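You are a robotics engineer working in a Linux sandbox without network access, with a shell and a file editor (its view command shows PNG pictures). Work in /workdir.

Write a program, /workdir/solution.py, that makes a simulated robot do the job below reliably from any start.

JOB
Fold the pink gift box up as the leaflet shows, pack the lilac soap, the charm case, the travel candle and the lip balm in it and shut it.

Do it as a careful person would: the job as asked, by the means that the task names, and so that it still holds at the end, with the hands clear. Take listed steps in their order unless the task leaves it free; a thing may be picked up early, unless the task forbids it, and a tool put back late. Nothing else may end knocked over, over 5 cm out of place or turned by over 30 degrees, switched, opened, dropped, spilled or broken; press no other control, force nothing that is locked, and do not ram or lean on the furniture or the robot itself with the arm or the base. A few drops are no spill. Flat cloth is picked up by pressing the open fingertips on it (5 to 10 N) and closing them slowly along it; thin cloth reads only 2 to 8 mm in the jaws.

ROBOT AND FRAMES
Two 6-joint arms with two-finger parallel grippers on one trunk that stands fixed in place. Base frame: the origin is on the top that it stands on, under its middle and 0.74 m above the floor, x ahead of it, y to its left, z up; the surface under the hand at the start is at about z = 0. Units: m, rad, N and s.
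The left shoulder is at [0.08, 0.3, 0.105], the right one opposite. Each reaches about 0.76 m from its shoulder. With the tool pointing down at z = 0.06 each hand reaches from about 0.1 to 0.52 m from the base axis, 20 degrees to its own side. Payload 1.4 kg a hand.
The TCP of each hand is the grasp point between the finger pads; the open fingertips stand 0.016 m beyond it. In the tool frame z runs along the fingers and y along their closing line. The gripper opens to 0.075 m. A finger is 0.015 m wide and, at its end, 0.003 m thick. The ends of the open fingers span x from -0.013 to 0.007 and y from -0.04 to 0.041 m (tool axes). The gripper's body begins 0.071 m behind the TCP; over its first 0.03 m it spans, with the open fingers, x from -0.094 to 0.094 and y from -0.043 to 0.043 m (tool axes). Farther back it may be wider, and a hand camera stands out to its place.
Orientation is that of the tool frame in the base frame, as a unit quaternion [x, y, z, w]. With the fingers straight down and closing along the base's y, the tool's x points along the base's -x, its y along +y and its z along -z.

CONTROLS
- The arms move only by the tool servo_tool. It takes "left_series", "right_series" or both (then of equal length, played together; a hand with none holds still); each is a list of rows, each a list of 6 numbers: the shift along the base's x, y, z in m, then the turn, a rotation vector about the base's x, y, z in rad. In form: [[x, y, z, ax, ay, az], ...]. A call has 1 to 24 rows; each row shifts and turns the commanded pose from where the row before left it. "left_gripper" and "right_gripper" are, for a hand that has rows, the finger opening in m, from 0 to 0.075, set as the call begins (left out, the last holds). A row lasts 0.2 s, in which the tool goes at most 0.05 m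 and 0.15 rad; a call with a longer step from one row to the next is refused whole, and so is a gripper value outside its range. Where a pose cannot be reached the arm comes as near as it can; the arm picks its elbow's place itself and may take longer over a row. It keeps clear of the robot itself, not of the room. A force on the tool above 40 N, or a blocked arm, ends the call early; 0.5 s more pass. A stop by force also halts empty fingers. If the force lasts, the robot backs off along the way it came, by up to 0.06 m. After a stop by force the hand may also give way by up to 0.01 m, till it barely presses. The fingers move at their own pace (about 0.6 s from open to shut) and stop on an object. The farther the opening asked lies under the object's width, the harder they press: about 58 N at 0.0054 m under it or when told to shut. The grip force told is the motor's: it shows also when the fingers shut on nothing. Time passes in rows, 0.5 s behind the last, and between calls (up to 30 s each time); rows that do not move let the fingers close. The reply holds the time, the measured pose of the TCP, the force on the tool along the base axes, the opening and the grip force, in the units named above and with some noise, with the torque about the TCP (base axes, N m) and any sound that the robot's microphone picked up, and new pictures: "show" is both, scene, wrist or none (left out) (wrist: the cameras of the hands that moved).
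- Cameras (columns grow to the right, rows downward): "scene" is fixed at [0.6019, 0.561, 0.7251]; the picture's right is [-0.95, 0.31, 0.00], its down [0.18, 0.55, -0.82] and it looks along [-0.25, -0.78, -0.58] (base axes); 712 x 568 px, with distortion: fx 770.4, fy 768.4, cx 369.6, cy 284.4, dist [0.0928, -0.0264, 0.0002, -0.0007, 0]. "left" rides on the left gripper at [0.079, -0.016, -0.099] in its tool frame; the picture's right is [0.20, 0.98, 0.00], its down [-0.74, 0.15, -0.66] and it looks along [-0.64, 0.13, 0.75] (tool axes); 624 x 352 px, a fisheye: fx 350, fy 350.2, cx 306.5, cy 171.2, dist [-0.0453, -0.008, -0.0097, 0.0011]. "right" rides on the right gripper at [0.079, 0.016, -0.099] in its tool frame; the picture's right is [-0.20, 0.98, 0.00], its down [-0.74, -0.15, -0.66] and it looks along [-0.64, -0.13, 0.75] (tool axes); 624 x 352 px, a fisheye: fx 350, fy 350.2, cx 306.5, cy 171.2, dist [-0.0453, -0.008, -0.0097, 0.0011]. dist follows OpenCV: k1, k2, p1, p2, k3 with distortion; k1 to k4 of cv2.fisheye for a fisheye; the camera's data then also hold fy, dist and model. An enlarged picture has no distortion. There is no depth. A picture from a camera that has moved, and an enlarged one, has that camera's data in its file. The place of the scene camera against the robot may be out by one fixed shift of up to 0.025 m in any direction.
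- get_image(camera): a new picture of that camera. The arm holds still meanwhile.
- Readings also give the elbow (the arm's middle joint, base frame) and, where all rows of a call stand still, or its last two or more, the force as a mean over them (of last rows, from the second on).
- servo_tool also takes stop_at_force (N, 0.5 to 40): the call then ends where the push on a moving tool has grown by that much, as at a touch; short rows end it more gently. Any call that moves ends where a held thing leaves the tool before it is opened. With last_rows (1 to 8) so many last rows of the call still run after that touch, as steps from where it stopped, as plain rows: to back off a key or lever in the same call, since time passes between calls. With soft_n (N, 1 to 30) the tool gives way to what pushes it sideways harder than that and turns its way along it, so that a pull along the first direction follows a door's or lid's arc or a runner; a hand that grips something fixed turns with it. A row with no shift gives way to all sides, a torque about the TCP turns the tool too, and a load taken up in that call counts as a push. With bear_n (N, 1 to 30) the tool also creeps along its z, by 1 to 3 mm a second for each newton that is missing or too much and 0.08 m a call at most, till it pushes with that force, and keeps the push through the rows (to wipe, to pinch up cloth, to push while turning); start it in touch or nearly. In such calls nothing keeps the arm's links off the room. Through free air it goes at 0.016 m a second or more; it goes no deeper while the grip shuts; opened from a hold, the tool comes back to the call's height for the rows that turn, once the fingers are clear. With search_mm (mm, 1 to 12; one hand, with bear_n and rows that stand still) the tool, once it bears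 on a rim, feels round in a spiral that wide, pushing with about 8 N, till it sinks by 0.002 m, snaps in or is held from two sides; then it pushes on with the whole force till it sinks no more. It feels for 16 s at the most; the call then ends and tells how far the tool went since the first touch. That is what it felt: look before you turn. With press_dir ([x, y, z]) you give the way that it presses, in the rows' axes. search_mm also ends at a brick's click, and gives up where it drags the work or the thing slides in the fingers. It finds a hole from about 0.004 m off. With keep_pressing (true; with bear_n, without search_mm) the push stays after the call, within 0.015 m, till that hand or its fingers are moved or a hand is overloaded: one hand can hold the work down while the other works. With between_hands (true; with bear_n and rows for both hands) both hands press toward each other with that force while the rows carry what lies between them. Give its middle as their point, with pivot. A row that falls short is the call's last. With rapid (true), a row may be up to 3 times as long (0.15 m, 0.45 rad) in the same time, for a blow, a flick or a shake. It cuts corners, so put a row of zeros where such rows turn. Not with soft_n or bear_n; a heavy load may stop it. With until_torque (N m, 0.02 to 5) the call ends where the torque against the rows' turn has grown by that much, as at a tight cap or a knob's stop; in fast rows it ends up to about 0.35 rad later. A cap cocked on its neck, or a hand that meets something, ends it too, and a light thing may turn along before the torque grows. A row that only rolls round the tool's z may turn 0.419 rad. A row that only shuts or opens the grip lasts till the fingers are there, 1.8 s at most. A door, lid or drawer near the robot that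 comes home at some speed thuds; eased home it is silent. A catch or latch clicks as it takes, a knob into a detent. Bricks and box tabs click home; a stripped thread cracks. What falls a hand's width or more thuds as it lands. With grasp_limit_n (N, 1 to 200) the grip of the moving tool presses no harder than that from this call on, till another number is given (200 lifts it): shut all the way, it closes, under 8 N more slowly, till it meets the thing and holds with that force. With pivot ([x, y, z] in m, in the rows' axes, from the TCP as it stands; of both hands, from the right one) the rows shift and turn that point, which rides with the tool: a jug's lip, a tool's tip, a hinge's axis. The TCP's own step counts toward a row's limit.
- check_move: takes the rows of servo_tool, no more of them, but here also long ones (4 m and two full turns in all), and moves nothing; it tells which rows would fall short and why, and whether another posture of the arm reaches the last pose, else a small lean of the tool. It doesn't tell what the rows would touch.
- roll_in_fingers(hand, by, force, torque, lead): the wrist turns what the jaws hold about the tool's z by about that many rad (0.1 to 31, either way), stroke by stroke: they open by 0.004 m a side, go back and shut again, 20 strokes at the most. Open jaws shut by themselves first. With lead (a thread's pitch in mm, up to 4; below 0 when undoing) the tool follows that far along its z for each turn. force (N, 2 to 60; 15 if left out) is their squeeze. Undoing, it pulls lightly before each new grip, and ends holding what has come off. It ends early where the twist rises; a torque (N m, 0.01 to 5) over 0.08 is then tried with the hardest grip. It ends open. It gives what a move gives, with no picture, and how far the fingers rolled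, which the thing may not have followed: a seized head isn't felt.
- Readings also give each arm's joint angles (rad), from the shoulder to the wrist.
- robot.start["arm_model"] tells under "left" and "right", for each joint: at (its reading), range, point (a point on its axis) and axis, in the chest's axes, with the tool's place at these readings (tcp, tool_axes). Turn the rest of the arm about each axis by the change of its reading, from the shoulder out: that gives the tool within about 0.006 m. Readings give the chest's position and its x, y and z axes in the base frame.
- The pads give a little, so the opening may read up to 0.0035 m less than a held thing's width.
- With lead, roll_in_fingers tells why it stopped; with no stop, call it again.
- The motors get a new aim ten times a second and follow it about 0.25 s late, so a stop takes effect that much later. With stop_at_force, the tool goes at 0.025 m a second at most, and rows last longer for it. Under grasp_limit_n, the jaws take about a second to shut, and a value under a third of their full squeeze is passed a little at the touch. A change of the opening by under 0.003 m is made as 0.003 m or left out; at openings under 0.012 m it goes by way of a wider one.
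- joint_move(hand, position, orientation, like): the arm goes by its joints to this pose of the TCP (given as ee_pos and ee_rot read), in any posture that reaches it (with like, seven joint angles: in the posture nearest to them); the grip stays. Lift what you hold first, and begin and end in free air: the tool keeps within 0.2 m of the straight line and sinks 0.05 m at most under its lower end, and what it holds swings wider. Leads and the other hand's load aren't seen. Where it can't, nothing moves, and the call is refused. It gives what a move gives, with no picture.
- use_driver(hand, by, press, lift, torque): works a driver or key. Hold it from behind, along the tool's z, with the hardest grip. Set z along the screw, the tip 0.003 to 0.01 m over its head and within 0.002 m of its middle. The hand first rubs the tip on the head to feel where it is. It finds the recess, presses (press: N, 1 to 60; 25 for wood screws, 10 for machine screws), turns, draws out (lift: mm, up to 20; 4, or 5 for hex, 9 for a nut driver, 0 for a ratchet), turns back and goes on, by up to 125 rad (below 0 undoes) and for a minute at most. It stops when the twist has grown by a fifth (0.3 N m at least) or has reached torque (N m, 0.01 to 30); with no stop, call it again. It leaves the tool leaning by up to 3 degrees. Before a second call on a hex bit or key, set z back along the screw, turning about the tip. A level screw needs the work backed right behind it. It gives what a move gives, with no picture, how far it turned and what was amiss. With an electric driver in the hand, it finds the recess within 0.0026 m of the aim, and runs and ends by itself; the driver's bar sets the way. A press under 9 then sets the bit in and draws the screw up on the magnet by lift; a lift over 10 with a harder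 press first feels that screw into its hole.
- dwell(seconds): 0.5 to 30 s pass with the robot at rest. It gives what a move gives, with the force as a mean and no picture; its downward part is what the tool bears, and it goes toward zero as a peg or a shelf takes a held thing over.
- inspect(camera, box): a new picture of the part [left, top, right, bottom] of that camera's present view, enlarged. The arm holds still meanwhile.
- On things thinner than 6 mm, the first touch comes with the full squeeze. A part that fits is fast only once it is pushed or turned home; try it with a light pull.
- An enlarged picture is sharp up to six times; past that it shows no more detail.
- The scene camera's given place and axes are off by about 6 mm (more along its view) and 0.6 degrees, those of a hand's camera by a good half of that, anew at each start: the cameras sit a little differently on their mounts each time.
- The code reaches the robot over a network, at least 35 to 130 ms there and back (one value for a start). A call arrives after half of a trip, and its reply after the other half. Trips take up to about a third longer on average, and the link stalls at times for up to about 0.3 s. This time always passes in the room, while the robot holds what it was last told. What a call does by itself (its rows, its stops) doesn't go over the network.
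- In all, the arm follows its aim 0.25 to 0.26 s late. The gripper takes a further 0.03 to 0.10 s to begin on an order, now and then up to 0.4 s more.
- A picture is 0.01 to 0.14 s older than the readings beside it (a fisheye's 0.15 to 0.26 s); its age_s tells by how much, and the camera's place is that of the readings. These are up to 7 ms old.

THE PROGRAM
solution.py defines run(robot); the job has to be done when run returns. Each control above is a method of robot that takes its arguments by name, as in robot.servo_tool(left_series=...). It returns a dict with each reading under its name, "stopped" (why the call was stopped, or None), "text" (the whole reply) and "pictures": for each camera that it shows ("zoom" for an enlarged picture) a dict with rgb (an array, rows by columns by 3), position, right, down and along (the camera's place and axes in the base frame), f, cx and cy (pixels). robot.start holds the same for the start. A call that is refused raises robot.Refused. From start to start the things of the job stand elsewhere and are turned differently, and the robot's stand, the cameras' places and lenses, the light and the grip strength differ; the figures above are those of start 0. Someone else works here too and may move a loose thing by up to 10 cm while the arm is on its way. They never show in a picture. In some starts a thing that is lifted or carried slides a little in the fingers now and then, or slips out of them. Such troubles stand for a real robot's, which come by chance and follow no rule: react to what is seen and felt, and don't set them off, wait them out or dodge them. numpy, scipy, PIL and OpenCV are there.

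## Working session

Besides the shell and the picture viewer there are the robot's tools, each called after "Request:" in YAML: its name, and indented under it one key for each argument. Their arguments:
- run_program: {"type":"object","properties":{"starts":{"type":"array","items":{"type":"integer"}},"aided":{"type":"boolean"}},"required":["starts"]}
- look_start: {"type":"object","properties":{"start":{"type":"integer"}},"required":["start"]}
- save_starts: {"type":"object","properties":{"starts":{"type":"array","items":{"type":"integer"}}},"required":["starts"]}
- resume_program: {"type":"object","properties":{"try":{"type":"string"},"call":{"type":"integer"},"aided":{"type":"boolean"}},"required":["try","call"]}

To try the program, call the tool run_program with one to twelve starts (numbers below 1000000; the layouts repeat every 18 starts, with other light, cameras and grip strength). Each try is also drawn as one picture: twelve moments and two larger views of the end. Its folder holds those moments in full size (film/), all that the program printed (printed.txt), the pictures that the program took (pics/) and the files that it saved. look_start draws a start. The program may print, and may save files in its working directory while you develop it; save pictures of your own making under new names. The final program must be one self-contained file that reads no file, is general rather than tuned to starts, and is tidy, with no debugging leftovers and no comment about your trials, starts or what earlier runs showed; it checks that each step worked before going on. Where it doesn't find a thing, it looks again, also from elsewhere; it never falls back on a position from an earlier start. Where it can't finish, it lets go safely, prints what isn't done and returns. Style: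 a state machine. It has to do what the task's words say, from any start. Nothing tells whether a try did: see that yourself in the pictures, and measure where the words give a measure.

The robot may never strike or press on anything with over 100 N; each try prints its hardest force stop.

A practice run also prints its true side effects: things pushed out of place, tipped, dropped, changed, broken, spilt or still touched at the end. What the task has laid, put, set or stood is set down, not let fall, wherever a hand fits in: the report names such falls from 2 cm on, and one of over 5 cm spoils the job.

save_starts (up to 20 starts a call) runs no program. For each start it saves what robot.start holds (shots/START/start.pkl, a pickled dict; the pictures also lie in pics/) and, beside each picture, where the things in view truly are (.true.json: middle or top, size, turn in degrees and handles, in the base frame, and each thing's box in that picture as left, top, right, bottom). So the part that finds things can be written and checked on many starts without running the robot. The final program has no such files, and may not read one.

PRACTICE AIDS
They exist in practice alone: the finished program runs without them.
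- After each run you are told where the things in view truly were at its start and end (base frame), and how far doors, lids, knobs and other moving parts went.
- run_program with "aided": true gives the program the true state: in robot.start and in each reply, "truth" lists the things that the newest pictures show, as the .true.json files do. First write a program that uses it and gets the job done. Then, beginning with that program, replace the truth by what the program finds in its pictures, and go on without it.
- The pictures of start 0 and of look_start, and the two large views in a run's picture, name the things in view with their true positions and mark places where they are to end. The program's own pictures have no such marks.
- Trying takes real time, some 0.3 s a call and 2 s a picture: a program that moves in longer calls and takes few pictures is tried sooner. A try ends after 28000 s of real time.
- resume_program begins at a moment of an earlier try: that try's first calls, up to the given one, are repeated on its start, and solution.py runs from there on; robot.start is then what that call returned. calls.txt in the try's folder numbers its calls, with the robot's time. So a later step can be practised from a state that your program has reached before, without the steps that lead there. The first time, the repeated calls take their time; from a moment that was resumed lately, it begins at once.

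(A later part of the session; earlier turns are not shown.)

Request:
run_program:
  starts: [22,40,58,94,92,64,71,78]
  aided: true

```text
start 22: the program ran to its end; ended at 1911 s after 1162 calls; force stops 0; side effects: none; picture: runs/078_start22/film.png
truly, at the start (base frame, m): pink gift box middle [0.279, -0.375, 0.002], turned -18.0 degrees; lilac soap middle [0.154, -0.106, 0.013], turned -106.0 degrees; pink gift box inside top [0.279, -0.374, 0.003], turned -18.0 degrees; charm case middle [0.037, -0.109, 0.015], turned -102.0 degrees; travel candle middle [0.477, -0.445, 0.014], turned 169.0 degrees; lip balm middle [0.28, -0.601, 0.012], turned -128.0 degrees; pink gift box right back ear middle [0.413, -0.326, 0.002], turned to 0.0 degrees (shut 90.0, open 0.0); pink gift box right lid wing middle [0.429, -0.241, 0.002], turned to 0.0 degrees (shut 90.0, open 0.0); pink gift box back wall middle [0.305, -0.291, 0.002], turned to -0.0 degrees (shut 90.0, open 0.0); pink gift box lid middle [0.33, -0.212, 0.002], turned to -0.0 degrees (shut 90.0, open 0.0); pink gift box right side middle [0.386, -0.41, 0.002], turned to 0.0 degrees (shut 90.0, open 0.0); pink gift box lid flap middle [0.354, -0.137, 0.002], turned to 0.0 degrees (shut 90.0, open 0.0); pink gift box left lid wing middle [0.233, -0.178, 0.002], turned to 0.0 degrees (shut 90.0, open 0.0); pink gift box left back ear middle [0.197, -0.258, 0.002], turned to 0.0 degrees (shut 90.0, open 0.0); pink gift box right front ear middle [0.359, -0.496, 0.002], turned to -0.0 degrees (shut 90.0, open 0.0); pink gift box front wall middle [0.252, -0.459, 0.002], turned to -0.0 degrees (shut 90.0, open 0.0)
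truly, at the end (base frame, m): pink gift box middle [0.251, -0.098, 0.002], turned -148.0 degrees; lilac soap middle [0.208, -0.125, 0.016], turned 29.0 degrees; pink gift box inside top [0.252, -0.099, 0.003], turned -148.0 degrees; charm case middle [0.292, -0.068, 0.018], turned 32.0 degrees; travel candle middle [0.28, -0.125, 0.017], turned -72.0 degrees; lip balm middle [0.249, -0.086, 0.015], turned -40.0 degrees; pink gift box lid flap middle [0.288, -0.158, 0.163], turned to 71.6 degrees (shut 90.0, open 0.0); pink gift box lid middle [0.298, -0.175, 0.097], turned to 39.6 degrees (shut 90.0, open 0.0); pink gift box right lid wing middle [0.215, -0.207, 0.099], turned to 84.2 degrees (shut 90.0, open 0.0); pink gift box left lid wing middle [0.366, -0.114, 0.099], turned to 83.2 degrees (shut 90.0, open 0.0); pink gift box inner wall middle [0.212, -0.035, 0.052], turned to 58.9 degrees (shut 90.0, open 0.0); pink gift box right front ear middle [0.154, -0.076, 0.029], turned to 75.7 degrees (shut 90.0, open 0.0); pink gift box wall top middle [0.202, -0.019, 0.039], turned to 42.8 degrees (shut 90.0, open 0.0); pink gift box right back ear middle [0.222, -0.191, 0.028], turned to 87.2 degrees (shut 90.0, open 0.0); pink gift box right side middle [0.169, -0.149, 0.022], turned to 75.0 degrees (shut 90.0, open 0.0); pink gift box back wall middle [0.293, -0.166, 0.019], turned to 52.9 degrees (shut 90.0, open 0.0)
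truly, parts that move: pink gift box right back ear turns from 90 (shut) to 0 (open) degrees: 0 at the start, -1.6 to 167.1 on the way, 87.2 at the end; pink gift box right lid wing turns from 90 (shut) to 0 (open) degrees: 0 at the start, 0 to 172 on the way, 84.2 at the end; pink gift box back wall turns from 90 (shut) to 0 (open) degrees: -0 at the start, -0.9 to 96.6 on the way, 52.9 at the end; pink gift box lid turns from 90 (shut) to 0 (open) degrees: -0 at the start, -1.2 to 73 on the way, 39.6 at the end; pink gift box right side turns from 90 (shut) to 0 (open) degrees: 0 at the start, 0 to 136.1 on the way, 75 at the end; pink gift box lid flap turns from 90 (shut) to 0 (open) degrees: 0 at the start, 0 to 123.5 on the way, 71.6 at the end; pink gift box left lid wing turns from 90 (shut) to 0 (open) degrees: 0 at the start, 0 to 172 on the way, 83.2 at the end; pink gift box left back ear turns from 90 (shut) to 0 (open) degrees: 0 at the start, -1.4 to 166.5 on the way, 85.6 at the end
Not done: the box is not shut. Stopped at 'raise lid' (no progress). Gifts not packed: none.

start 40: the program ran to its end; ended at 1066 s after 672 calls; force stops 0; side effects: none; picture: runs/078_start40/film.png
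truly, at the start (base frame, m): pink gift box middle [0.279, -0.375, 0.002], turned -18.0 degrees; lilac soap middle [0.154, -0.106, 0.013], turned -106.0 degrees; pink gift box inside top [0.279, -0.374, 0.003], turned -18.0 degrees; charm case middle [0.037, -0.109, 0.015], turned -102.0 degrees; travel candle middle [0.477, -0.445, 0.014], turned 169.0 degrees; lip balm middle [0.28, -0.601, 0.012], turned -128.0 degrees; pink gift box right back ear middle [0.413, -0.326, 0.002], turned to 0.0 degrees (shut 90.0, open 0.0); pink gift box right lid wing middle [0.429, -0.241, 0.002], turned to 0.0 degrees (shut 90.0, open 0.0); pink gift box back wall middle [0.305, -0.291, 0.002], turned to -0.0 degrees (shut 90.0, open 0.0); pink gift box lid middle [0.33, -0.212, 0.002], turned to -0.0 degrees (shut 90.0, open 0.0); pink gift box right side middle [0.386, -0.41, 0.002], turned to 0.0 degrees (shut 90.0, open 0.0); pink gift box lid flap middle [0.354, -0.137, 0.002], turned to 0.0 degrees (shut 90.0, open 0.0); pink gift box left lid wing middle [0.233, -0.178, 0.002], turned to 0.0 degrees (shut 90.0, open 0.0); pink gift box left back ear middle [0.197, -0.258, 0.002], turned to 0.0 degrees (shut 90.0, open 0.0); pink gift box right front ear middle [0.359, -0.496, 0.002], turned to -0.0 degrees (shut 90.0, open 0.0); pink gift box front wall middle [0.252, -0.459, 0.002], turned to -0.0 degrees (shut 90.0, open 0.0)
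truly, at the end (base frame, m): pink gift box middle [0.247, -0.077, 0.002], turned -150.0 degrees; lilac soap middle [0.695, -0.393, 0.013], turned -89.0 degrees; pink gift box inside top [0.248, -0.079, 0.003], turned -150.0 degrees; charm case middle [0.618, -0.449, 0.015], turned 2.0 degrees; travel candle middle [0.585, -0.53, 0.014], turned 124.0 degrees; lip balm middle [0.579, -0.6, 0.012], turned -83.0 degrees; pink gift box wall top middle [0.216, -0.022, 0.045], turned to 76.8 degrees (shut 90.0, open 0.0); pink gift box right side middle [0.167, -0.123, 0.023], turned to 89.5 degrees (shut 90.0, open 0.0); pink gift box right front ear middle [0.16, -0.054, 0.023], turned to 89.5 degrees (shut 90.0, open 0.0); pink gift box right lid wing middle [0.253, -0.265, 0.046], turned to 88.1 degrees (shut 90.0, open 0.0); pink gift box right back ear middle [0.221, -0.167, 0.023], turned to 86.5 degrees (shut 90.0, open 0.0); pink gift box inner wall middle [0.217, -0.026, 0.025], turned to 102.0 degrees (shut 90.0, open 0.0); pink gift box front wall middle [0.214, -0.019, 0.023], turned to 89.5 degrees (shut 90.0, open 0.0); pink gift box lid middle [0.33, -0.223, 0.03], turned to -0.7 degrees (shut 90.0, open 0.0); pink gift box lid flap middle [0.364, -0.282, 0.061], turned to 42.3 degrees (shut 90.0, open 0.0); pink gift box left lid wing middle [0.404, -0.178, 0.046], turned to 90.4 degrees (shut 90.0, open 0.0)
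truly, parts that move: pink gift box right back ear turns from 90 (shut) to 0 (open) degrees: 0 at the start, -1.3 to 167.5 on the way, 86.5 at the end; pink gift box right lid wing turns from 90 (shut) to 0 (open) degrees: 0 at the start, 0 to 169.2 on the way, 88.1 at the end; pink gift box back wall turns from 90 (shut) to 0 (open) degrees: -0 at the start, -0.8 to 18.7 on the way, 16.4 at the end; pink gift box lid turns from 90 (shut) to 0 (open) degrees: -0 at the start, -0.7 to 11.8 on the way, -0.7 at the end; pink gift box right side turns from 90 (shut) to 0 (open) degrees: 0 at the start, 0 to 136.3 on the way, 89.5 at the end; pink gift box lid flap turns from 90 (shut) to 0 (open) degrees: 0 at the start, 0 to 52.5 on the way, 42.3 at the end; pink gift box left lid wing turns from 90 (shut) to 0 (open) degrees: 0 at the start, 0 to 172 on the way, 90.4 at the end; pink gift box left back ear turns from 90 (shut) to 0 (open) degrees: 0 at the start, -1.4 to 165.5 on the way, 85.7 at the end

start 58: the program ran to its end; ended at 1843 s after 1190 calls; force stops 0; side effects: none; picture: runs/078_start58/film.png
truly, at the start (base frame, m): pink gift box middle [0.279, -0.375, 0.002], turned -18.0 degrees; lilac soap middle [0.154, -0.106, 0.013], turned -106.0 degrees; pink gift box inside top [0.279, -0.374, 0.003], turned -18.0 degrees; charm case middle [0.037, -0.109, 0.015], turned -102.0 degrees; travel candle middle [0.477, -0.445, 0.014], turned 169.0 degrees; lip balm middle [0.28, -0.601, 0.012], turned -128.0 degrees; pink gift box right back ear middle [0.413, -0.326, 0.002], turned to 0.0 degrees (shut 90.0, open 0.0); pink gift box right lid wing middle [0.429, -0.241, 0.002], turned to 0.0 degrees (shut 90.0, open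 0.0); pink gift box back wall middle [0.305, -0.291, 0.002], turned to -0.0 degrees (shut 90.0, open 0.0); pink gift box lid middle [0.33, -0.212, 0.002], turned to -0.0 degrees (shut 90.0, open 0.0); pink gift box right side middle [0.386, -0.41, 0.002], turned to 0.0 degrees (shut 90.0, open 0.0); pink gift box lid flap middle [0.354, -0.137, 0.002], turned to 0.0 degrees (shut 90.0, open 0.0); pink gift box left lid wing middle [0.233, -0.178, 0.002], turned to 0.0 degrees (shut 90.0, open 0.0); pink gift box left back ear middle [0.197, -0.258, 0.002], turned to 0.0 degrees (shut 90.0, open 0.0); pink gift box right front ear middle [0.359, -0.496, 0.002], turned to -0.0 degrees (shut 90.0, open 0.0); pink gift box front wall middle [0.252, -0.459, 0.002], turned to -0.0 degrees (shut 90.0, open 0.0)
truly, at the end (base frame, m): pink gift box middle [0.236, -0.066, 0.002], turned -151.0 degrees; lilac soap middle [0.197, -0.096, 0.016], turned 29.0 degrees; pink gift box inside top [0.236, -0.068, 0.003], turned -151.0 degrees; charm case middle [0.273, -0.03, 0.018], turned -61.0 degrees; travel candle middle [0.265, -0.098, 0.017], turned -73.0 degrees; lip balm middle [0.225, -0.042, 0.015], turned -38.0 degrees; pink gift box lid flap middle [0.275, -0.137, 0.163], turned to 72.5 degrees (shut 90.0, open 0.0); pink gift box right lid wing middle [0.198, -0.178, 0.099], turned to 89.4 degrees (shut 90.0, open 0.0); pink gift box lid middle [0.282, -0.15, 0.096], turned to 38.4 degrees (shut 90.0, open 0.0); pink gift box left lid wing middle [0.351, -0.094, 0.099], turned to 89.0 degrees (shut 90.0, open 0.0); pink gift box wall top middle [0.205, -0.011, 0.046], turned to 71.8 degrees (shut 90.0, open 0.0); pink gift box right side middle [0.155, -0.111, 0.023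], turned to 88.2 degrees (shut 90.0, open 0.0); pink gift box right back ear middle [0.208, -0.156, 0.024], turned to 86.0 degrees (shut 90.0, open 0.0); pink gift box right front ear middle [0.148, -0.042, 0.024], turned to 89.6 degrees (shut 90.0, open 0.0); pink gift box inner wall middle [0.207, -0.014, 0.025], turned to 106.7 degrees (shut 90.0, open 0.0); pink gift box front wall middle [0.203, -0.008, 0.023], turned to 89.7 degrees (shut 90.0, open 0.0)
truly, parts that move: pink gift box right back ear turns from 90 (shut) to 0 (open) degrees: 0 at the start, -1.4 to 164.9 on the way, 86 at the end; pink gift box right lid wing turns from 90 (shut) to 0 (open) degrees: 0 at the start, 0 to 172 on the way, 89.4 at the end; pink gift box back wall turns from 90 (shut) to 0 (open) degrees: -0 at the start, -0.7 to 90.6 on the way, 50.2 at the end; pink gift box lid turns from 90 (shut) to 0 (open) degrees: -0 at the start, -0.6 to 71.5 on the way, 38.4 at the end; pink gift box right side turns from 90 (shut) to 0 (open) degrees: 0 at the start, 0 to 136.3 on the way, 88.2 at the end; pink gift box lid flap turns from 90 (shut) to 0 (open) degrees: 0 at the start, 0 to 126.1 on the way, 72.5 at the end; pink gift box left lid wing turns from 90 (shut) to 0 (open) degrees: 0 at the start, 0 to 172 on the way, 89 at the end; pink gift box left back ear turns from 90 (shut) to 0 (open) degrees: 0 at the start, -1.4 to 165.3 on the way, 87.3 at the end
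Not done: the box is not shut. Stopped at 'raise lid' (no progress). Gifts not packed: none.

start 94: the program ran to its end; ended at 1109 s after 726 calls; force stops 0; side effects: none; picture: runs/078_start94/film.png
truly, at the start (base frame, m): pink gift box middle [0.279, -0.375, 0.002], turned -18.0 degrees; lilac soap middle [0.154, -0.106, 0.013], turned -106.0 degrees; pink gift box inside top [0.279, -0.374, 0.003], turned -18.0 degrees; travel candle middle [0.477, -0.445, 0.014], turned 169.0 degrees; lip balm middle [0.28, -0.601, 0.012], turned -128.0 degrees; pink gift box right back ear middle [0.413, -0.326, 0.002], turned to 0.0 degrees (shut 90.0, open 0.0); pink gift box right lid wing middle [0.429, -0.241, 0.002], turned to 0.0 degrees (shut 90.0, open 0.0); pink gift box back wall middle [0.305, -0.291, 0.002], turned to -0.0 degrees (shut 90.0, open 0.0); pink gift box lid middle [0.33, -0.212, 0.002], turned to -0.0 degrees (shut 90.0, open 0.0); pink gift box right side middle [0.386, -0.41, 0.002], turned to 0.0 degrees (shut 90.0, open 0.0); pink gift box lid flap middle [0.354, -0.137, 0.002], turned to 0.0 degrees (shut 90.0, open 0.0); pink gift box left lid wing middle [0.233, -0.178, 0.002], turned to 0.0 degrees (shut 90.0, open 0.0); pink gift box left back ear middle [0.197, -0.258, 0.002], turned to 0.0 degrees (shut 90.0, open 0.0); pink gift box right front ear middle [0.359, -0.496, 0.002], turned to -0.0 degrees (shut 90.0, open 0.0); pink gift box front wall middle [0.252, -0.459, 0.002], turned to -0.0 degrees (shut 90.0, open 0.0); pink gift box left side middle [0.171, -0.341, 0.002], turned to 0.0 degrees (shut 90.0, open 0.0)
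truly, at the end (base frame, m): pink gift box middle [0.249, -0.075, 0.002], turned -149.0 degrees; lilac soap middle [0.676, -0.311, 0.013], turned -45.0 degrees; pink gift box inside top [0.25, -0.077, 0.003], turned -149.0 degrees; charm case middle [0.61, -0.421, 0.015], turned 0.0 degrees; travel candle middle [0.603, -0.501, 0.014], turned 170.0 degrees; lip balm middle [0.558, -0.577, 0.012], turned 80.0 degrees; pink gift box wall top middle [0.216, -0.021, 0.045], turned to 78.0 degrees (shut 90.0, open 0.0); pink gift box right side middle [0.171, -0.123, 0.023], turned to 89.7 degrees (shut 90.0, open 0.0); pink gift box right front ear middle [0.161, -0.054, 0.023], turned to 89.6 degrees (shut 90.0, open 0.0); pink gift box right lid wing middle [0.26, -0.263, 0.046], turned to 87.9 degrees (shut 90.0, open 0.0); pink gift box right back ear middle [0.225, -0.166, 0.023], turned to 85.8 degrees (shut 90.0, open 0.0); pink gift box inner wall middle [0.218, -0.024, 0.025], turned to 100.8 degrees (shut 90.0, open 0.0); pink gift box front wall middle [0.214, -0.018, 0.023], turned to 89.5 degrees (shut 90.0, open 0.0); pink gift box lid middle [0.336, -0.219, 0.03], turned to -1.0 degrees (shut 90.0, open 0.0); pink gift box lid flap middle [0.371, -0.277, 0.06], turned to 42.3 degrees (shut 90.0, open 0.0); pink gift box back wall middle [0.294, -0.15, 0.008], turned to 16.1 degrees (shut 90.0, open 0.0)
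truly, parts that move: pink gift box right back ear turns from 90 (shut) to 0 (open) degrees: 0 at the start, -1.4 to 166.1 on the way, 85.8 at the end; pink gift box right lid wing turns from 90 (shut) to 0 (open) degrees: 0 at the start, 0 to 171.3 on the way, 87.9 at the end; pink gift box back wall turns from 90 (shut) to 0 (open) degrees: -0 at the start, -1 to 18.1 on the way, 16.1 at the end; pink gift box lid turns from 90 (shut) to 0 (open) degrees: -0 at the start, -1 to 12 on the way, -1 at the end; pink gift box right side turns from 90 (shut) to 0 (open) degrees: 0 at the start, 0 to 136.1 on the way, 89.7 at the end; pink gift box lid flap turns from 90 (shut) to 0 (open) degrees: 0 at the start, 0 to 53.2 on the way, 42.3 at the end; pink gift box left lid wing turns from 90 (shut) to 0 (open) degrees: 0 at the start, 0 to 172 on the way, 89.9 at the end; pink gift box left back ear turns from 90 (shut) to 0 (open) degrees: 0 at the start, -1.4 to 167 on the way, 89.7 at the end

start 92: the program crashed; ended at 0 s after 0 calls; force stops 0; side effects: none; picture: runs/078_start92/film.png
truly, at the start (base frame, m): pink gift box middle [0.262, 0.269, 0.002], turned -110.0 degrees; lilac soap middle [0.514, 0.425, 0.013], turned -10.0 degrees; pink gift box inside top [0.263, 0.269, 0.003], turned -110.0 degrees; charm case middle [0.47, 0.541, 0.015], turned 48.0 degrees; travel candle middle [0.183, 0.087, 0.014], turned 58.0 degrees; lip balm middle [0.131, 0.042, 0.012], turned -72.0 degrees; pink gift box left front ear middle [0.214, 0.406, 0.002], turned to -0.0 degrees (shut 90.0, open 0.0); leaflet middle [0.5, -0.023, 0.133], turned -141.0 degrees; pink gift box left side middle [0.299, 0.376, 0.002], turned to 0.0 degrees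 (shut 90.0, open 0.0); pink gift box inner wall middle [0.132, 0.315, 0.002], turned to 0.0 degrees (shut 90.0, open 0.0); pink gift box wall top middle [0.155, 0.307, 0.002], turned to -0.0 degrees (shut 90.0, open 0.0); pink gift box front wall middle [0.178, 0.299, 0.002], turned to -0.0 degrees (shut 90.0, open 0.0); pink gift box left back ear middle [0.382, 0.346, 0.002], turned to 0.0 degrees (shut 90.0, open 0.0); pink gift box right lid wing middle [0.391, 0.114, 0.002], turned to 0.0 degrees (shut 90.0, open 0.0); pink gift box right front ear middle [0.139, 0.193, 0.002], turned to -0.0 degrees (shut 90.0, open 0.0); pink gift box back wall middle [0.345, 0.24, 0.002], turned to -0.0 degrees (shut 90.0, open 0.0)
truly, at the end (base frame, m): pink gift box middle [0.262, 0.269, 0.002], turned -110.0 degrees; lilac soap middle [0.514, 0.425, 0.013], turned -10.0 degrees; pink gift box inside top [0.263, 0.269, 0.003], turned -110.0 degrees; charm case middle [0.47, 0.541, 0.015], turned 48.0 degrees; travel candle middle [0.183, 0.087, 0.014], turned 58.0 degrees; lip balm middle [0.131, 0.042, 0.012], turned -72.0 degrees; pink gift box left front ear middle [0.214, 0.406, 0.002], turned to -0.0 degrees (shut 90.0, open 0.0); leaflet middle [0.5, -0.023, 0.133], turned -141.0 degrees; pink gift box left side middle [0.299, 0.376, 0.002], turned to 0.0 degrees (shut 90.0, open 0.0); pink gift box inner wall middle [0.132, 0.315, 0.002], turned to 0.0 degrees (shut 90.0, open 0.0); pink gift box wall top middle [0.155, 0.307, 0.002], turned to -0.0 degrees (shut 90.0, open 0.0); pink gift box front wall middle [0.178, 0.299, 0.002], turned to -0.0 degrees (shut 90.0, open 0.0); pink gift box left back ear middle [0.382, 0.346, 0.002], turned to 0.0 degrees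 (shut 90.0, open 0.0); pink gift box right lid wing middle [0.391, 0.114, 0.002], turned to 0.0 degrees (shut 90.0, open 0.0); pink gift box right front ear middle [0.139, 0.193, 0.002], turned to -0.0 degrees (shut 90.0, open 0.0); pink gift box back wall middle [0.345, 0.24, 0.002], turned to -0.0 degrees (shut 90.0, open 0.0)
truly, parts that move: pink gift box left front ear turns from 90 (shut) to 0 (open) degrees: -0 at the start, -0 to -0 on the way, -0 at the end; pink gift box left side turns from 90 (shut) to 0 (open) degrees: 0 at the start, 0 to 0 on the way, 0 at the end; pink gift box inner wall turns from 90 (shut) to 0 (open) degrees: 0 at the start, 0 to 0 on the way, 0 at the end; pink gift box wall top turns from 90 (shut) to 0 (open) degrees: -0 at the start, -0 to -0 on the way, -0 at the end; pink gift box front wall turns from 90 (shut) to 0 (open) degrees: -0 at the start, -0 to -0 on the way, -0 at the end; pink gift box left back ear turns from 90 (shut) to 0 (open) degrees: 0 at the start, 0 to 0 on the way, 0 at the end; pink gift box right lid wing turns from 90 (shut) to 0 (open) degrees: 0 at the start, 0 to 0 on the way, 0 at the end; pink gift box right front ear turns from 90 (shut) to 0 (open) degrees: -0 at the start, -0 to -0 on the way, -0 at the end
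Traceback (most recent call last):
  File "solution.py", line 2336, in run
    side=open_side(View("scene",robot.start["pictures"]["scene"])); spy=Spy(DevMirror(robot) if side=='left' else robot); j=Dev(spy,Corner() if side else Site()); globals()['JOB']=j
                                                                            ~~~~~~~~~^^^^^^^
  File "solution.py", line 2238, in __init__
    def __init__(s,r): super().__init__(r); s.start={**r.start,'truth':mirtruth(r.start.get('truth') or [])}
                                                                       ~~~~~~~~^^^^^^^^^^^^^^^^^^^^^^^^^^^^
  File "solution.py", line 2234, in mirtruth
    if 'yaw' in t: t['yaw']=wrap(180-t['yaw'])
                            ^^^^
NameError: name 'wrap' is not defined. Did you mean: 'grasp'?

start 64: the program ran to its end; ended at 980 s after 595 calls; force stops 0; side effects: none; picture: runs/078_start64/film.png
truly, at the start (base frame, m): pink gift box middle [0.21, -0.174, 0.002], turned 74.0 degrees; pink gift box inside top [0.208, -0.174, 0.003], turned 74.0 degrees; charm case middle [0.175, -0.439, 0.015], turned 86.0 degrees; travel candle middle [0.161, 0.044, 0.014], turned 121.0 degrees; lip balm middle [0.087, 0.093, 0.012], turned 171.0 degrees; pink gift box inner wall middle [0.342, -0.213, 0.002], turned to 0.0 degrees (shut 90.0, open 0.0); pink gift box wall top middle [0.318, -0.206, 0.002], turned to -0.0 degrees (shut 90.0, open 0.0); pink gift box left front ear middle [0.264, -0.308, 0.002], turned to -0.0 degrees (shut 90.0, open 0.0); pink gift box front wall middle [0.294, -0.199, 0.002], turned to -0.0 degrees (shut 90.0, open 0.0); pink gift box right front ear middle [0.328, -0.092, 0.002], turned to -0.0 degrees (shut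 90.0, open 0.0); pink gift box left side middle [0.178, -0.283, 0.002], turned to 0.0 degrees (shut 90.0, open 0.0); pink gift box right side middle [0.242, -0.066, 0.002], turned to 0.0 degrees (shut 90.0, open 0.0); pink gift box left back ear middle [0.094, -0.258, 0.002], turned to 0.0 degrees (shut 90.0, open 0.0); pink gift box back wall middle [0.125, -0.149, 0.002], turned to -0.0 degrees (shut 90.0, open 0.0); pink gift box right back ear middle [0.158, -0.041, 0.002], turned to 0.0 degrees (shut 90.0, open 0.0); pink gift box left lid wing middle [0.014, -0.224, 0.002], turned to 0.0 degrees (shut 90.0, open 0.0)
truly, at the end (base frame, m): pink gift box middle [0.266, 0.078, 0.002], turned -177.0 degrees; pink gift box inside top [0.267, 0.076, 0.003], turned -177.0 degrees; pink gift box lid middle [0.267, 0.071, 0.044], turned to 93.1 degrees (shut 90.0, open 0.0); pink gift box wall top middle [0.263, 0.141, 0.045], turned to 84.3 degrees (shut 90.0, open 0.0); pink gift box left lid wing middle [0.354, 0.078, 0.028], turned to 87.3 degrees (shut 90.0, open 0.0); pink gift box left side middle [0.358, 0.083, 0.023], turned to 89.1 degrees (shut 90.0, open 0.0); pink gift box lid flap middle [0.263, 0.133, 0.027], turned to 84.8 degrees (shut 90.0, open 0.0); pink gift box left front ear middle [0.327, 0.145, 0.023], turned to 89.5 degrees (shut 90.0, open 0.0); pink gift box left back ear middle [0.337, 0.018, 0.023], turned to 89.4 degrees (shut 90.0, open 0.0); pink gift box inner wall middle [0.263, 0.138, 0.024], turned to 96.2 degrees (shut 90.0, open 0.0); pink gift box front wall middle [0.263, 0.144, 0.023], turned to 89.4 degrees (shut 90.0, open 0.0); pink gift box back wall middle [0.27, 0.01, 0.023], turned to 87.0 degrees (shut 90.0, open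 0.0); pink gift box right side middle [0.175, 0.072, 0.023], turned to 89.1 degrees (shut 90.0, open 0.0)
truly, parts that move: pink gift box inner wall turns from 90 (shut) to 0 (open) degrees: 0 at the start, 0 to 114 on the way, 96.2 at the end; pink gift box wall top turns from 90 (shut) to 0 (open) degrees: -0 at the start, -0 to 84.6 on the way, 84.3 at the end; pink gift box left front ear turns from 90 (shut) to 0 (open) degrees: -0 at the start, -1.4 to 165.2 on the way, 89.5 at the end; pink gift box front wall turns from 90 (shut) to 0 (open) degrees: -0 at the start, -0.3 to 90.7 on the way, 89.4 at the end; pink gift box right front ear turns from 90 (shut) to 0 (open) degrees: -0 at the start, -1.3 to 134.9 on the way, 89.5 at the end; pink gift box left side turns from 90 (shut) to 0 (open) degrees: 0 at the start, 0 to 136.2 on the way, 89.1 at the end; pink gift box right side turns from 90 (shut) to 0 (open) degrees: 0 at the start, 0 to 136.6 on the way, 89.1 at the end; pink gift box left back ear turns from 90 (shut) to 0 (open) degrees: 0 at the start, -1.4 to 166 on the way, 89.4 at the end

start 71: the program ran to its end; ended at 974 s after 577 calls; force stops 0; side effects: none; picture: runs/078_start71/film.png
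truly, at the start (base frame, m): pink gift box middle [0.227, -0.205, 0.002], turned 65.0 degrees; lilac soap middle [0.377, -0.372, 0.013], turned 162.0 degrees; pink gift box inside top [0.225, -0.204, 0.003], turned 65.0 degrees; charm case middle [0.239, -0.512, 0.015], turned 81.0 degrees; travel candle middle [0.271, 0.016, 0.014], turned -14.0 degrees; lip balm middle [0.378, -0.047, 0.012], turned 121.0 degrees; pink gift box inner wall middle [0.351, -0.264, 0.002], turned to 0.0 degrees (shut 90.0, open 0.0); pink gift box wall top middle [0.329, -0.254, 0.002], turned to -0.0 degrees (shut 90.0, open 0.0); pink gift box front wall middle [0.306, -0.243, 0.002], turned to -0.0 degrees (shut 90.0, open 0.0); pink gift box left front ear middle [0.259, -0.346, 0.002], turned to -0.0 degrees (shut 90.0, open 0.0); pink gift box right front ear middle [0.357, -0.142, 0.002], turned to -0.0 degrees (shut 90.0, open 0.0); pink gift box left side middle [0.178, -0.307, 0.002], turned to 0.0 degrees (shut 90.0, open 0.0); pink gift box right side middle [0.275, -0.103, 0.002], turned to 0.0 degrees (shut 90.0, open 0.0); pink gift box back wall middle [0.147, -0.167, 0.002], turned to -0.0 degrees (shut 90.0, open 0.0); pink gift box left back ear middle [0.099, -0.269, 0.002], turned to 0.0 degrees (shut 90.0, open 0.0); pink gift box right back ear middle [0.196, -0.065, 0.002], turned to 0.0 degrees (shut 90.0, open 0.0)
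truly, at the end (base frame, m): pink gift box middle [0.281, 0.089, 0.002], turned -175.0 degrees; pink gift box inside top [0.281, 0.087, 0.003], turned -175.0 degrees; pink gift box lid middle [0.282, 0.082, 0.045], turned to 92.9 degrees (shut 90.0, open 0.0); pink gift box wall top middle [0.276, 0.152, 0.045], turned to 82.0 degrees (shut 90.0, open 0.0); pink gift box left lid wing middle [0.369, 0.092, 0.029], turned to 88.4 degrees (shut 90.0, open 0.0); pink gift box lid flap middle [0.276, 0.144, 0.027], turned to 84.9 degrees (shut 90.0, open 0.0); pink gift box back wall middle [0.287, 0.021, 0.023], turned to 87.0 degrees (shut 90.0, open 0.0); pink gift box left side middle [0.373, 0.097, 0.023], turned to 89.1 degrees (shut 90.0, open 0.0); pink gift box left back ear middle [0.354, 0.032, 0.023], turned to 89.3 degrees (shut 90.0, open 0.0); pink gift box inner wall middle [0.276, 0.149, 0.024], turned to 98.5 degrees (shut 90.0, open 0.0); pink gift box front wall middle [0.275, 0.155, 0.023], turned to 89.5 degrees (shut 90.0, open 0.0); pink gift box right side middle [0.19, 0.081, 0.023], turned to 89.1 degrees (shut 90.0, open 0.0)
truly, parts that move: pink gift box inner wall turns from 90 (shut) to 0 (open) degrees: 0 at the start, 0 to 114.2 on the way, 98.5 at the end; pink gift box wall top turns from 90 (shut) to 0 (open) degrees: -0 at the start, -0 to 84.5 on the way, 82 at the end; pink gift box front wall turns from 90 (shut) to 0 (open) degrees: -0 at the start, -0.3 to 90.7 on the way, 89.5 at the end; pink gift box left front ear turns from 90 (shut) to 0 (open) degrees: -0 at the start, -1.3 to 158.9 on the way, 89.5 at the end; pink gift box right front ear turns from 90 (shut) to 0 (open) degrees: -0 at the start, -1.3 to 134.1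 on the way, 89.5 at the end; pink gift box left side turns from 90 (shut) to 0 (open) degrees: 0 at the start, 0 to 136.3 on the way, 89.1 at the end; pink gift box right side turns from 90 (shut) to 0 (open) degrees: 0 at the start, 0 to 136.8 on the way, 89.1 at the end; pink gift box back wall turns from 90 (shut) to 0 (open) degrees: -0 at the start, -1.1 to 90.6 on the way, 87 at the end

start 78: the program ran to its end; ended at 962 s after 573 calls; force stops 0; side effects: none; picture: runs/078_start78/film.png
truly, at the start (base frame, m): pink gift box middle [0.252, -0.288, 0.002], turned 116.0 degrees; lilac soap middle [0.188, -0.497, 0.013], turned -49.0 degrees; pink gift box inside top [0.251, -0.289, 0.003], turned 116.0 degrees; charm case middle [0.279, -0.515, 0.015], turned 161.0 degrees; travel candle middle [0.1, -0.069, 0.014], turned -115.0 degrees; lip balm middle [0.236, -0.079, 0.012], turned -170.0 degrees; pink gift box left front ear middle [0.383, -0.351, 0.002], turned to -0.0 degrees (shut 90.0, open 0.0); pink gift box inner wall middle [0.376, -0.228, 0.002], turned to 0.0 degrees (shut 90.0, open 0.0); pink gift box wall top middle [0.354, -0.239, 0.002], turned to -0.0 degrees (shut 90.0, open 0.0); pink gift box front wall middle [0.332, -0.25, 0.002], turned to -0.0 degrees (shut 90.0, open 0.0); pink gift box left side middle [0.301, -0.39, 0.002], turned to 0.0 degrees (shut 90.0, open 0.0); pink gift box right front ear middle [0.285, -0.147, 0.002], turned to -0.0 degrees (shut 90.0, open 0.0); pink gift box left back ear middle [0.222, -0.428, 0.002], turned to 0.0 degrees (shut 90.0, open 0.0); pink gift box right side middle [0.203, -0.186, 0.002], turned to 0.0 degrees (shut 90.0, open 0.0); pink gift box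 back wall middle [0.173, -0.327, 0.002], turned to -0.0 degrees (shut 90.0, open 0.0); pink gift box right back ear middle [0.124, -0.225, 0.002], turned to 0.0 degrees (shut 90.0, open 0.0)
truly, at the end (base frame, m): pink gift box middle [0.267, 0.094, 0.002], turned -176.0 degrees; pink gift box inside top [0.267, 0.092, 0.003], turned -176.0 degrees; pink gift box lid middle [0.267, 0.087, 0.044], turned to 93.0 degrees (shut 90.0, open 0.0); pink gift box wall top middle [0.262, 0.157, 0.045], turned to 83.9 degrees (shut 90.0, open 0.0); pink gift box left lid wing middle [0.353, 0.096, 0.028], turned to 93.0 degrees (shut 90.0, open 0.0); pink gift box left side middle [0.358, 0.101, 0.023], turned to 89.1 degrees (shut 90.0, open 0.0); pink gift box left back ear middle [0.339, 0.036, 0.023], turned to 89.3 degrees (shut 90.0, open 0.0); pink gift box back wall middle [0.272, 0.026, 0.023], turned to 87.0 degrees (shut 90.0, open 0.0); pink gift box lid flap middle [0.262, 0.149, 0.027], turned to 84.8 degrees (shut 90.0, open 0.0); pink gift box inner wall middle [0.262, 0.154, 0.024], turned to 96.6 degrees (shut 90.0, open 0.0); pink gift box left front ear middle [0.326, 0.162, 0.023], turned to 89.5 degrees (shut 90.0, open 0.0); pink gift box front wall middle [0.262, 0.161, 0.023], turned to 89.4 degrees (shut 90.0, open 0.0); pink gift box right side middle [0.175, 0.087, 0.023], turned to 89.1 degrees (shut 90.0, open 0.0)
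truly, parts that move: pink gift box left front ear turns from 90 (shut) to 0 (open) degrees: -0 at the start, -1.3 to 166.3 on the way, 89.5 at the end; pink gift box inner wall turns from 90 (shut) to 0 (open) degrees: 0 at the start, 0 to 112.3 on the way, 96.6 at the end; pink gift box wall top turns from 90 (shut) to 0 (open) degrees: -0 at the start, -0 to 85.8 on the way, 83.9 at the end; pink gift box front wall turns from 90 (shut) to 0 (open) degrees: -0 at the start, -0.4 to 91.5 on the way, 89.4 at the end; pink gift box left side turns from 90 (shut) to 0 (open) degrees: 0 at the start, 0 to 136.4 on the way, 89.1 at the end; pink gift box right front ear turns from 90 (shut) to 0 (open) degrees: -0 at the start, -1.4 to 134.2 on the way, 89.5 at the end; pink gift box left back ear turns from 90 (shut) to 0 (open) degrees: 0 at the start, -1.4 to 164.6 on the way, 89.3 at the end; pink gift box right side turns from 90 (shut) to 0 (open) degrees: 0 at the start, 0 to 136.5 on the way, 89.1 at the end
```

```bash
cd /workdir && grep -n "wrap" src/y_truth.py src/z_dev.py dry.py dev.py | head; wc -l src/*.py; cat mkdev mkfinal
```

```text
src/y_truth.py:12:        if 'yaw' in t: t['yaw']=wrap(180-t['yaw'])
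   162 src/a_geom.py
   148 src/b_box.py
   141 src/c_view.py
   150 src/d_track.py
   119 src/e_find.py
   163 src/f_arms.py
   240 src/ff_site.py
   206 src/g_bench.py
   214 src/gg_gifts.py
   679 src/h_job.py
   121 src/x_base.py
    52 src/y_truth.py
    71 src/z_dev.py
  2466 total
#!/usr/bin/env python3
"""mkdev [last=STATE] [from=RUN:STATE[:k],...] [first=STATE] [extra=file]"""
import sys,glob,pickle,base64,py_compile,zlib
o=dict(a.split('=') for a in sys.argv[1:]); snaps=[]
for spec in filter(None,o.get('from','').split(',')):
    r,st,*k=spec.split(':')
    for d in sorted(glob.glob(f'/workdir/runs/{r}' + ('' if '_start' in r else '*'))):
        L=pickle.load(open(d+'/log.pkl','rb')); c=[(n,b) for n,b in L['snaps'] if pickle.loads(b)['state']==st]; i=int(k[0]) if k else 0
        if len(c)<=i or not c: continue
        n,b=c[i]; e=[e[3] for e in L['log'] if e[0]<=n and 'clock' in e[3]][-1]
        snaps.append((e['clock'],n,base64.b64encode(zlib.compress(b)).decode())); print('resume',d.split('/')[-1],'call',n,'clock',e['clock'])
s=''.join(open(f).read() for f in sorted(glob.glob('/workdir/src/[a-h]*_*.py'))+['/workdir/src/y_truth.py'])
s+=f"FIRST={o.get('first')!r}; LAST={o.get('last')!r}; SNAP={snaps!r}; OPT={o!r}\n"+open('/workdir/src/z_dev.py').read()
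if 'extra' in o: s+=open(o['extra']).read()
open('/workdir/solution.py','w').write(s); py_compile.compile('/workdir/solution.py',doraise=True)
#!/usr/bin/env python3
import glob,py_compile
s=''.join(open(f).read() for f in sorted(glob.glob('/workdir/src/[a-h]*_*.py'))).rstrip()+'\n'
open('/workdir/solution.py','w').write(s); py_compile.compile('/workdir/solution.py',doraise=True)
print(len(s.split('\n')),'lines; longest',max(map(len,s.split('\n'))))
```

```bash
cd /workdir && ./out 078 40 | tail -60
```

```text
== fold_tuck 516 t830 (343,-260,2) h-42 ba=18 tu=43 be+87 be-86
== fold_wing 516 t830 (343,-260,2) h-42 ba=18 tu=43 be+87 be-86
  . look 531 lr q0.89 +2 +5 +0.7
== fold_wing 531 t857 (273,-459,2) h-148 ba=17 tu=43 be+87 be-86
  . look 546 lr q0.83 +1 +4 +0.6
== fold_wing 546 t884 (267,-461,2) h-149 ba=16 tu=42 be+86 be-86 w-67
  . look 560 lr q0.61 +2 +5 +0.8
== fold_wing 560 t908 (337,-476,2) h89 ba=16 tu=42 be+86 be-86 w-67
  . look 572 lr q0.64 +1 +5 +0.7
== fold_wing 572 t928 (339,-467,2) h89 ba=15 tu=42 be+86 w+67 be-86 w-67
== crease_wings 572 t928 (339,-467,2) h89 ba=15 tu=42 be+86 w+67 be-86 w-67
  . look 586 lr q0.69 -4 -1 +0.9
== crease_wings 586 t952 (160,-74,2) h141 ba=15 tu=42 be+86 w+67 be-86 w-67
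  . look 597 lr q0.74 -6 -2 +0.5
== crease_wings 597 t969 (162,-67,2) h146 ba=16 tu=42 be+86 w+88 be-86 w-90
== pack 597 t969 (162,-67,2) h146 ba=16 tu=42 be+86 w+88 be-86 w-90
  . look 612 lr q0.85 -4 +2 +0.8 to 86/77
== pack 612 t996 (247,-78,2) h120 ba=16 tu=42 be+86 w+88 be-86 w-90
  . gifts lilac [-23, 1] charm [-18, -1] trave [-10, 5] lip b [-4, 0]
== recover 624 t1014 (247,-78,2) h120 ba=16 tu=42 be+86 w+88 be-86 w-90
!! TROUBLE the lilac soap is not held square ['pack', 'carry', 'carry', 'pick', 'pick', 'check_load']
   624  (247,-78,2) h120 ba=16 tu=42 be+86 w+88 be-86 w-90 | w 74.9 0.0 F [1, 0, 2] [0, 0, 1]
  . look 631 lr q0.84 -3 +2 +0.8 to 86/77
== pack 631 t1023 (247,-78,2) h120 ba=16 tu=42 be+86 w+88 be-86 w-90
  . gifts lilac none charm [-18, -1] trave [-10, 5] lip b [-4, 0]
  . look 634 r q0.85 -4 +2 +0.8 to 86/77
  . look 636 r q0.30 -4 +2 +0.9 to 86/77
  . look 638 r q0.86 -4 +2 +0.8 to 86/77
  . look 640 r q0.70 -4 +2 +0.7 to 86/77
  . look 642 r q0.90 -4 +2 +0.7 to 86/77
  . look 644 r q0.92 -4 +2 +0.7 to 86/77
  . gifts lilac [-10, 11]
== recover 646 t1042 (247,-78,2) h120 ba=15 tu=42 be+86 w+88 be-86 w-90
!! TROUBLE there is no place to put the lilac soap aside ['pack', 'park']
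   646  (247,-78,2) h120 ba=15 tu=42 be+86 w+88 be-86 w-90 | w 74.9 74.9 F [0, 0, 0] [2, 0, 2]
  . look 652 lr q0.83 -4 +2 +0.7 to 86/77
== pack 652 t1050 (247,-78,2) h120 ba=16 tu=42 be+86 w+88 be-86 w-90
  . gifts lilac [-10, 11] charm [-18, -1] trave [-10, 5] lip b [-4, 0]
== recover 652 t1050 (247,-78,2) h120 ba=16 tu=42 be+86 w+88 be-86 w-90
!! TROUBLE there is no place to put the lilac soap aside ['pack', 'park']
   652  (247,-78,2) h120 ba=16 tu=42 be+86 w+88 be-86 w-90 | w 74.9 74.9 F [0, 1, -1] [1, 0, 2]
  . look 658 lr q0.83 -5 +2 +0.8 to 86/77
== pack 658 t1055 (247,-78,2) h120 ba=16 tu=42 be+86 w+88 be-86 w-90
  . gifts lilac [-10, 11] charm [-18, -1] trave [-10, 5] lip b [-4, 0]
== recover 658 t1055 (247,-78,2) h120 ba=16 tu=42 be+86 w+88 be-86 w-90
!! TROUBLE there is no place to put the lilac soap aside ['pack', 'park']
   658  (247,-78,2) h120 ba=16 tu=42 be+86 w+88 be-86 w-90 | w 74.9 74.9 F [1, -2, 2] [0, -1, 1]
  . look 664 lr q0.84 -5 +2 +0.7 to 86/77
== pack 664 t1060 (247,-78,2) h120 ba=16 tu=42 be+86 w+88 be-86 w-90
  . gifts lilac [-10, 11] charm [-18, -1] trave [-10, 5] lip b [-4, 0]
== recover 664 t1060 (247,-78,2) h120 ba=16 tu=42 be+86 w+88 be-86 w-90
!! TROUBLE there is no place to put the lilac soap aside ['pack', 'park']
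   664  (247,-78,2) h120 ba=16 tu=42 be+86 w+88 be-86 w-90 | w 74.9 74.9 F [2, -2, 2] [1, 0, 0]
  . look 670 lr q0.84 -5 +2 +0.6 to 86/77
== pack 670 t1065 (247,-78,2) h120 ba=16 tu=42 be+86 w+88 be-86 w-90
  . gifts lilac [-10, 11] charm [-18, -1] trave [-10, 5] lip b [-4, 0]
== recover 670 t1065 (247,-78,2) h120 ba=16 tu=42 be+86 w+88 be-86 w-90
!! TROUBLE there is no place to put the lilac soap aside ['pack', 'park']
   670  (247,-78,2) h120 ba=16 tu=42 be+86 w+88 be-86 w-90 | w 74.9 74.9 F [1, -1, 1] [1, 0, 2]
== END recover 671 t1065 (247,-78,2) h120 ba=16 tu=42 be+86 w+88 be-86 w-90
```

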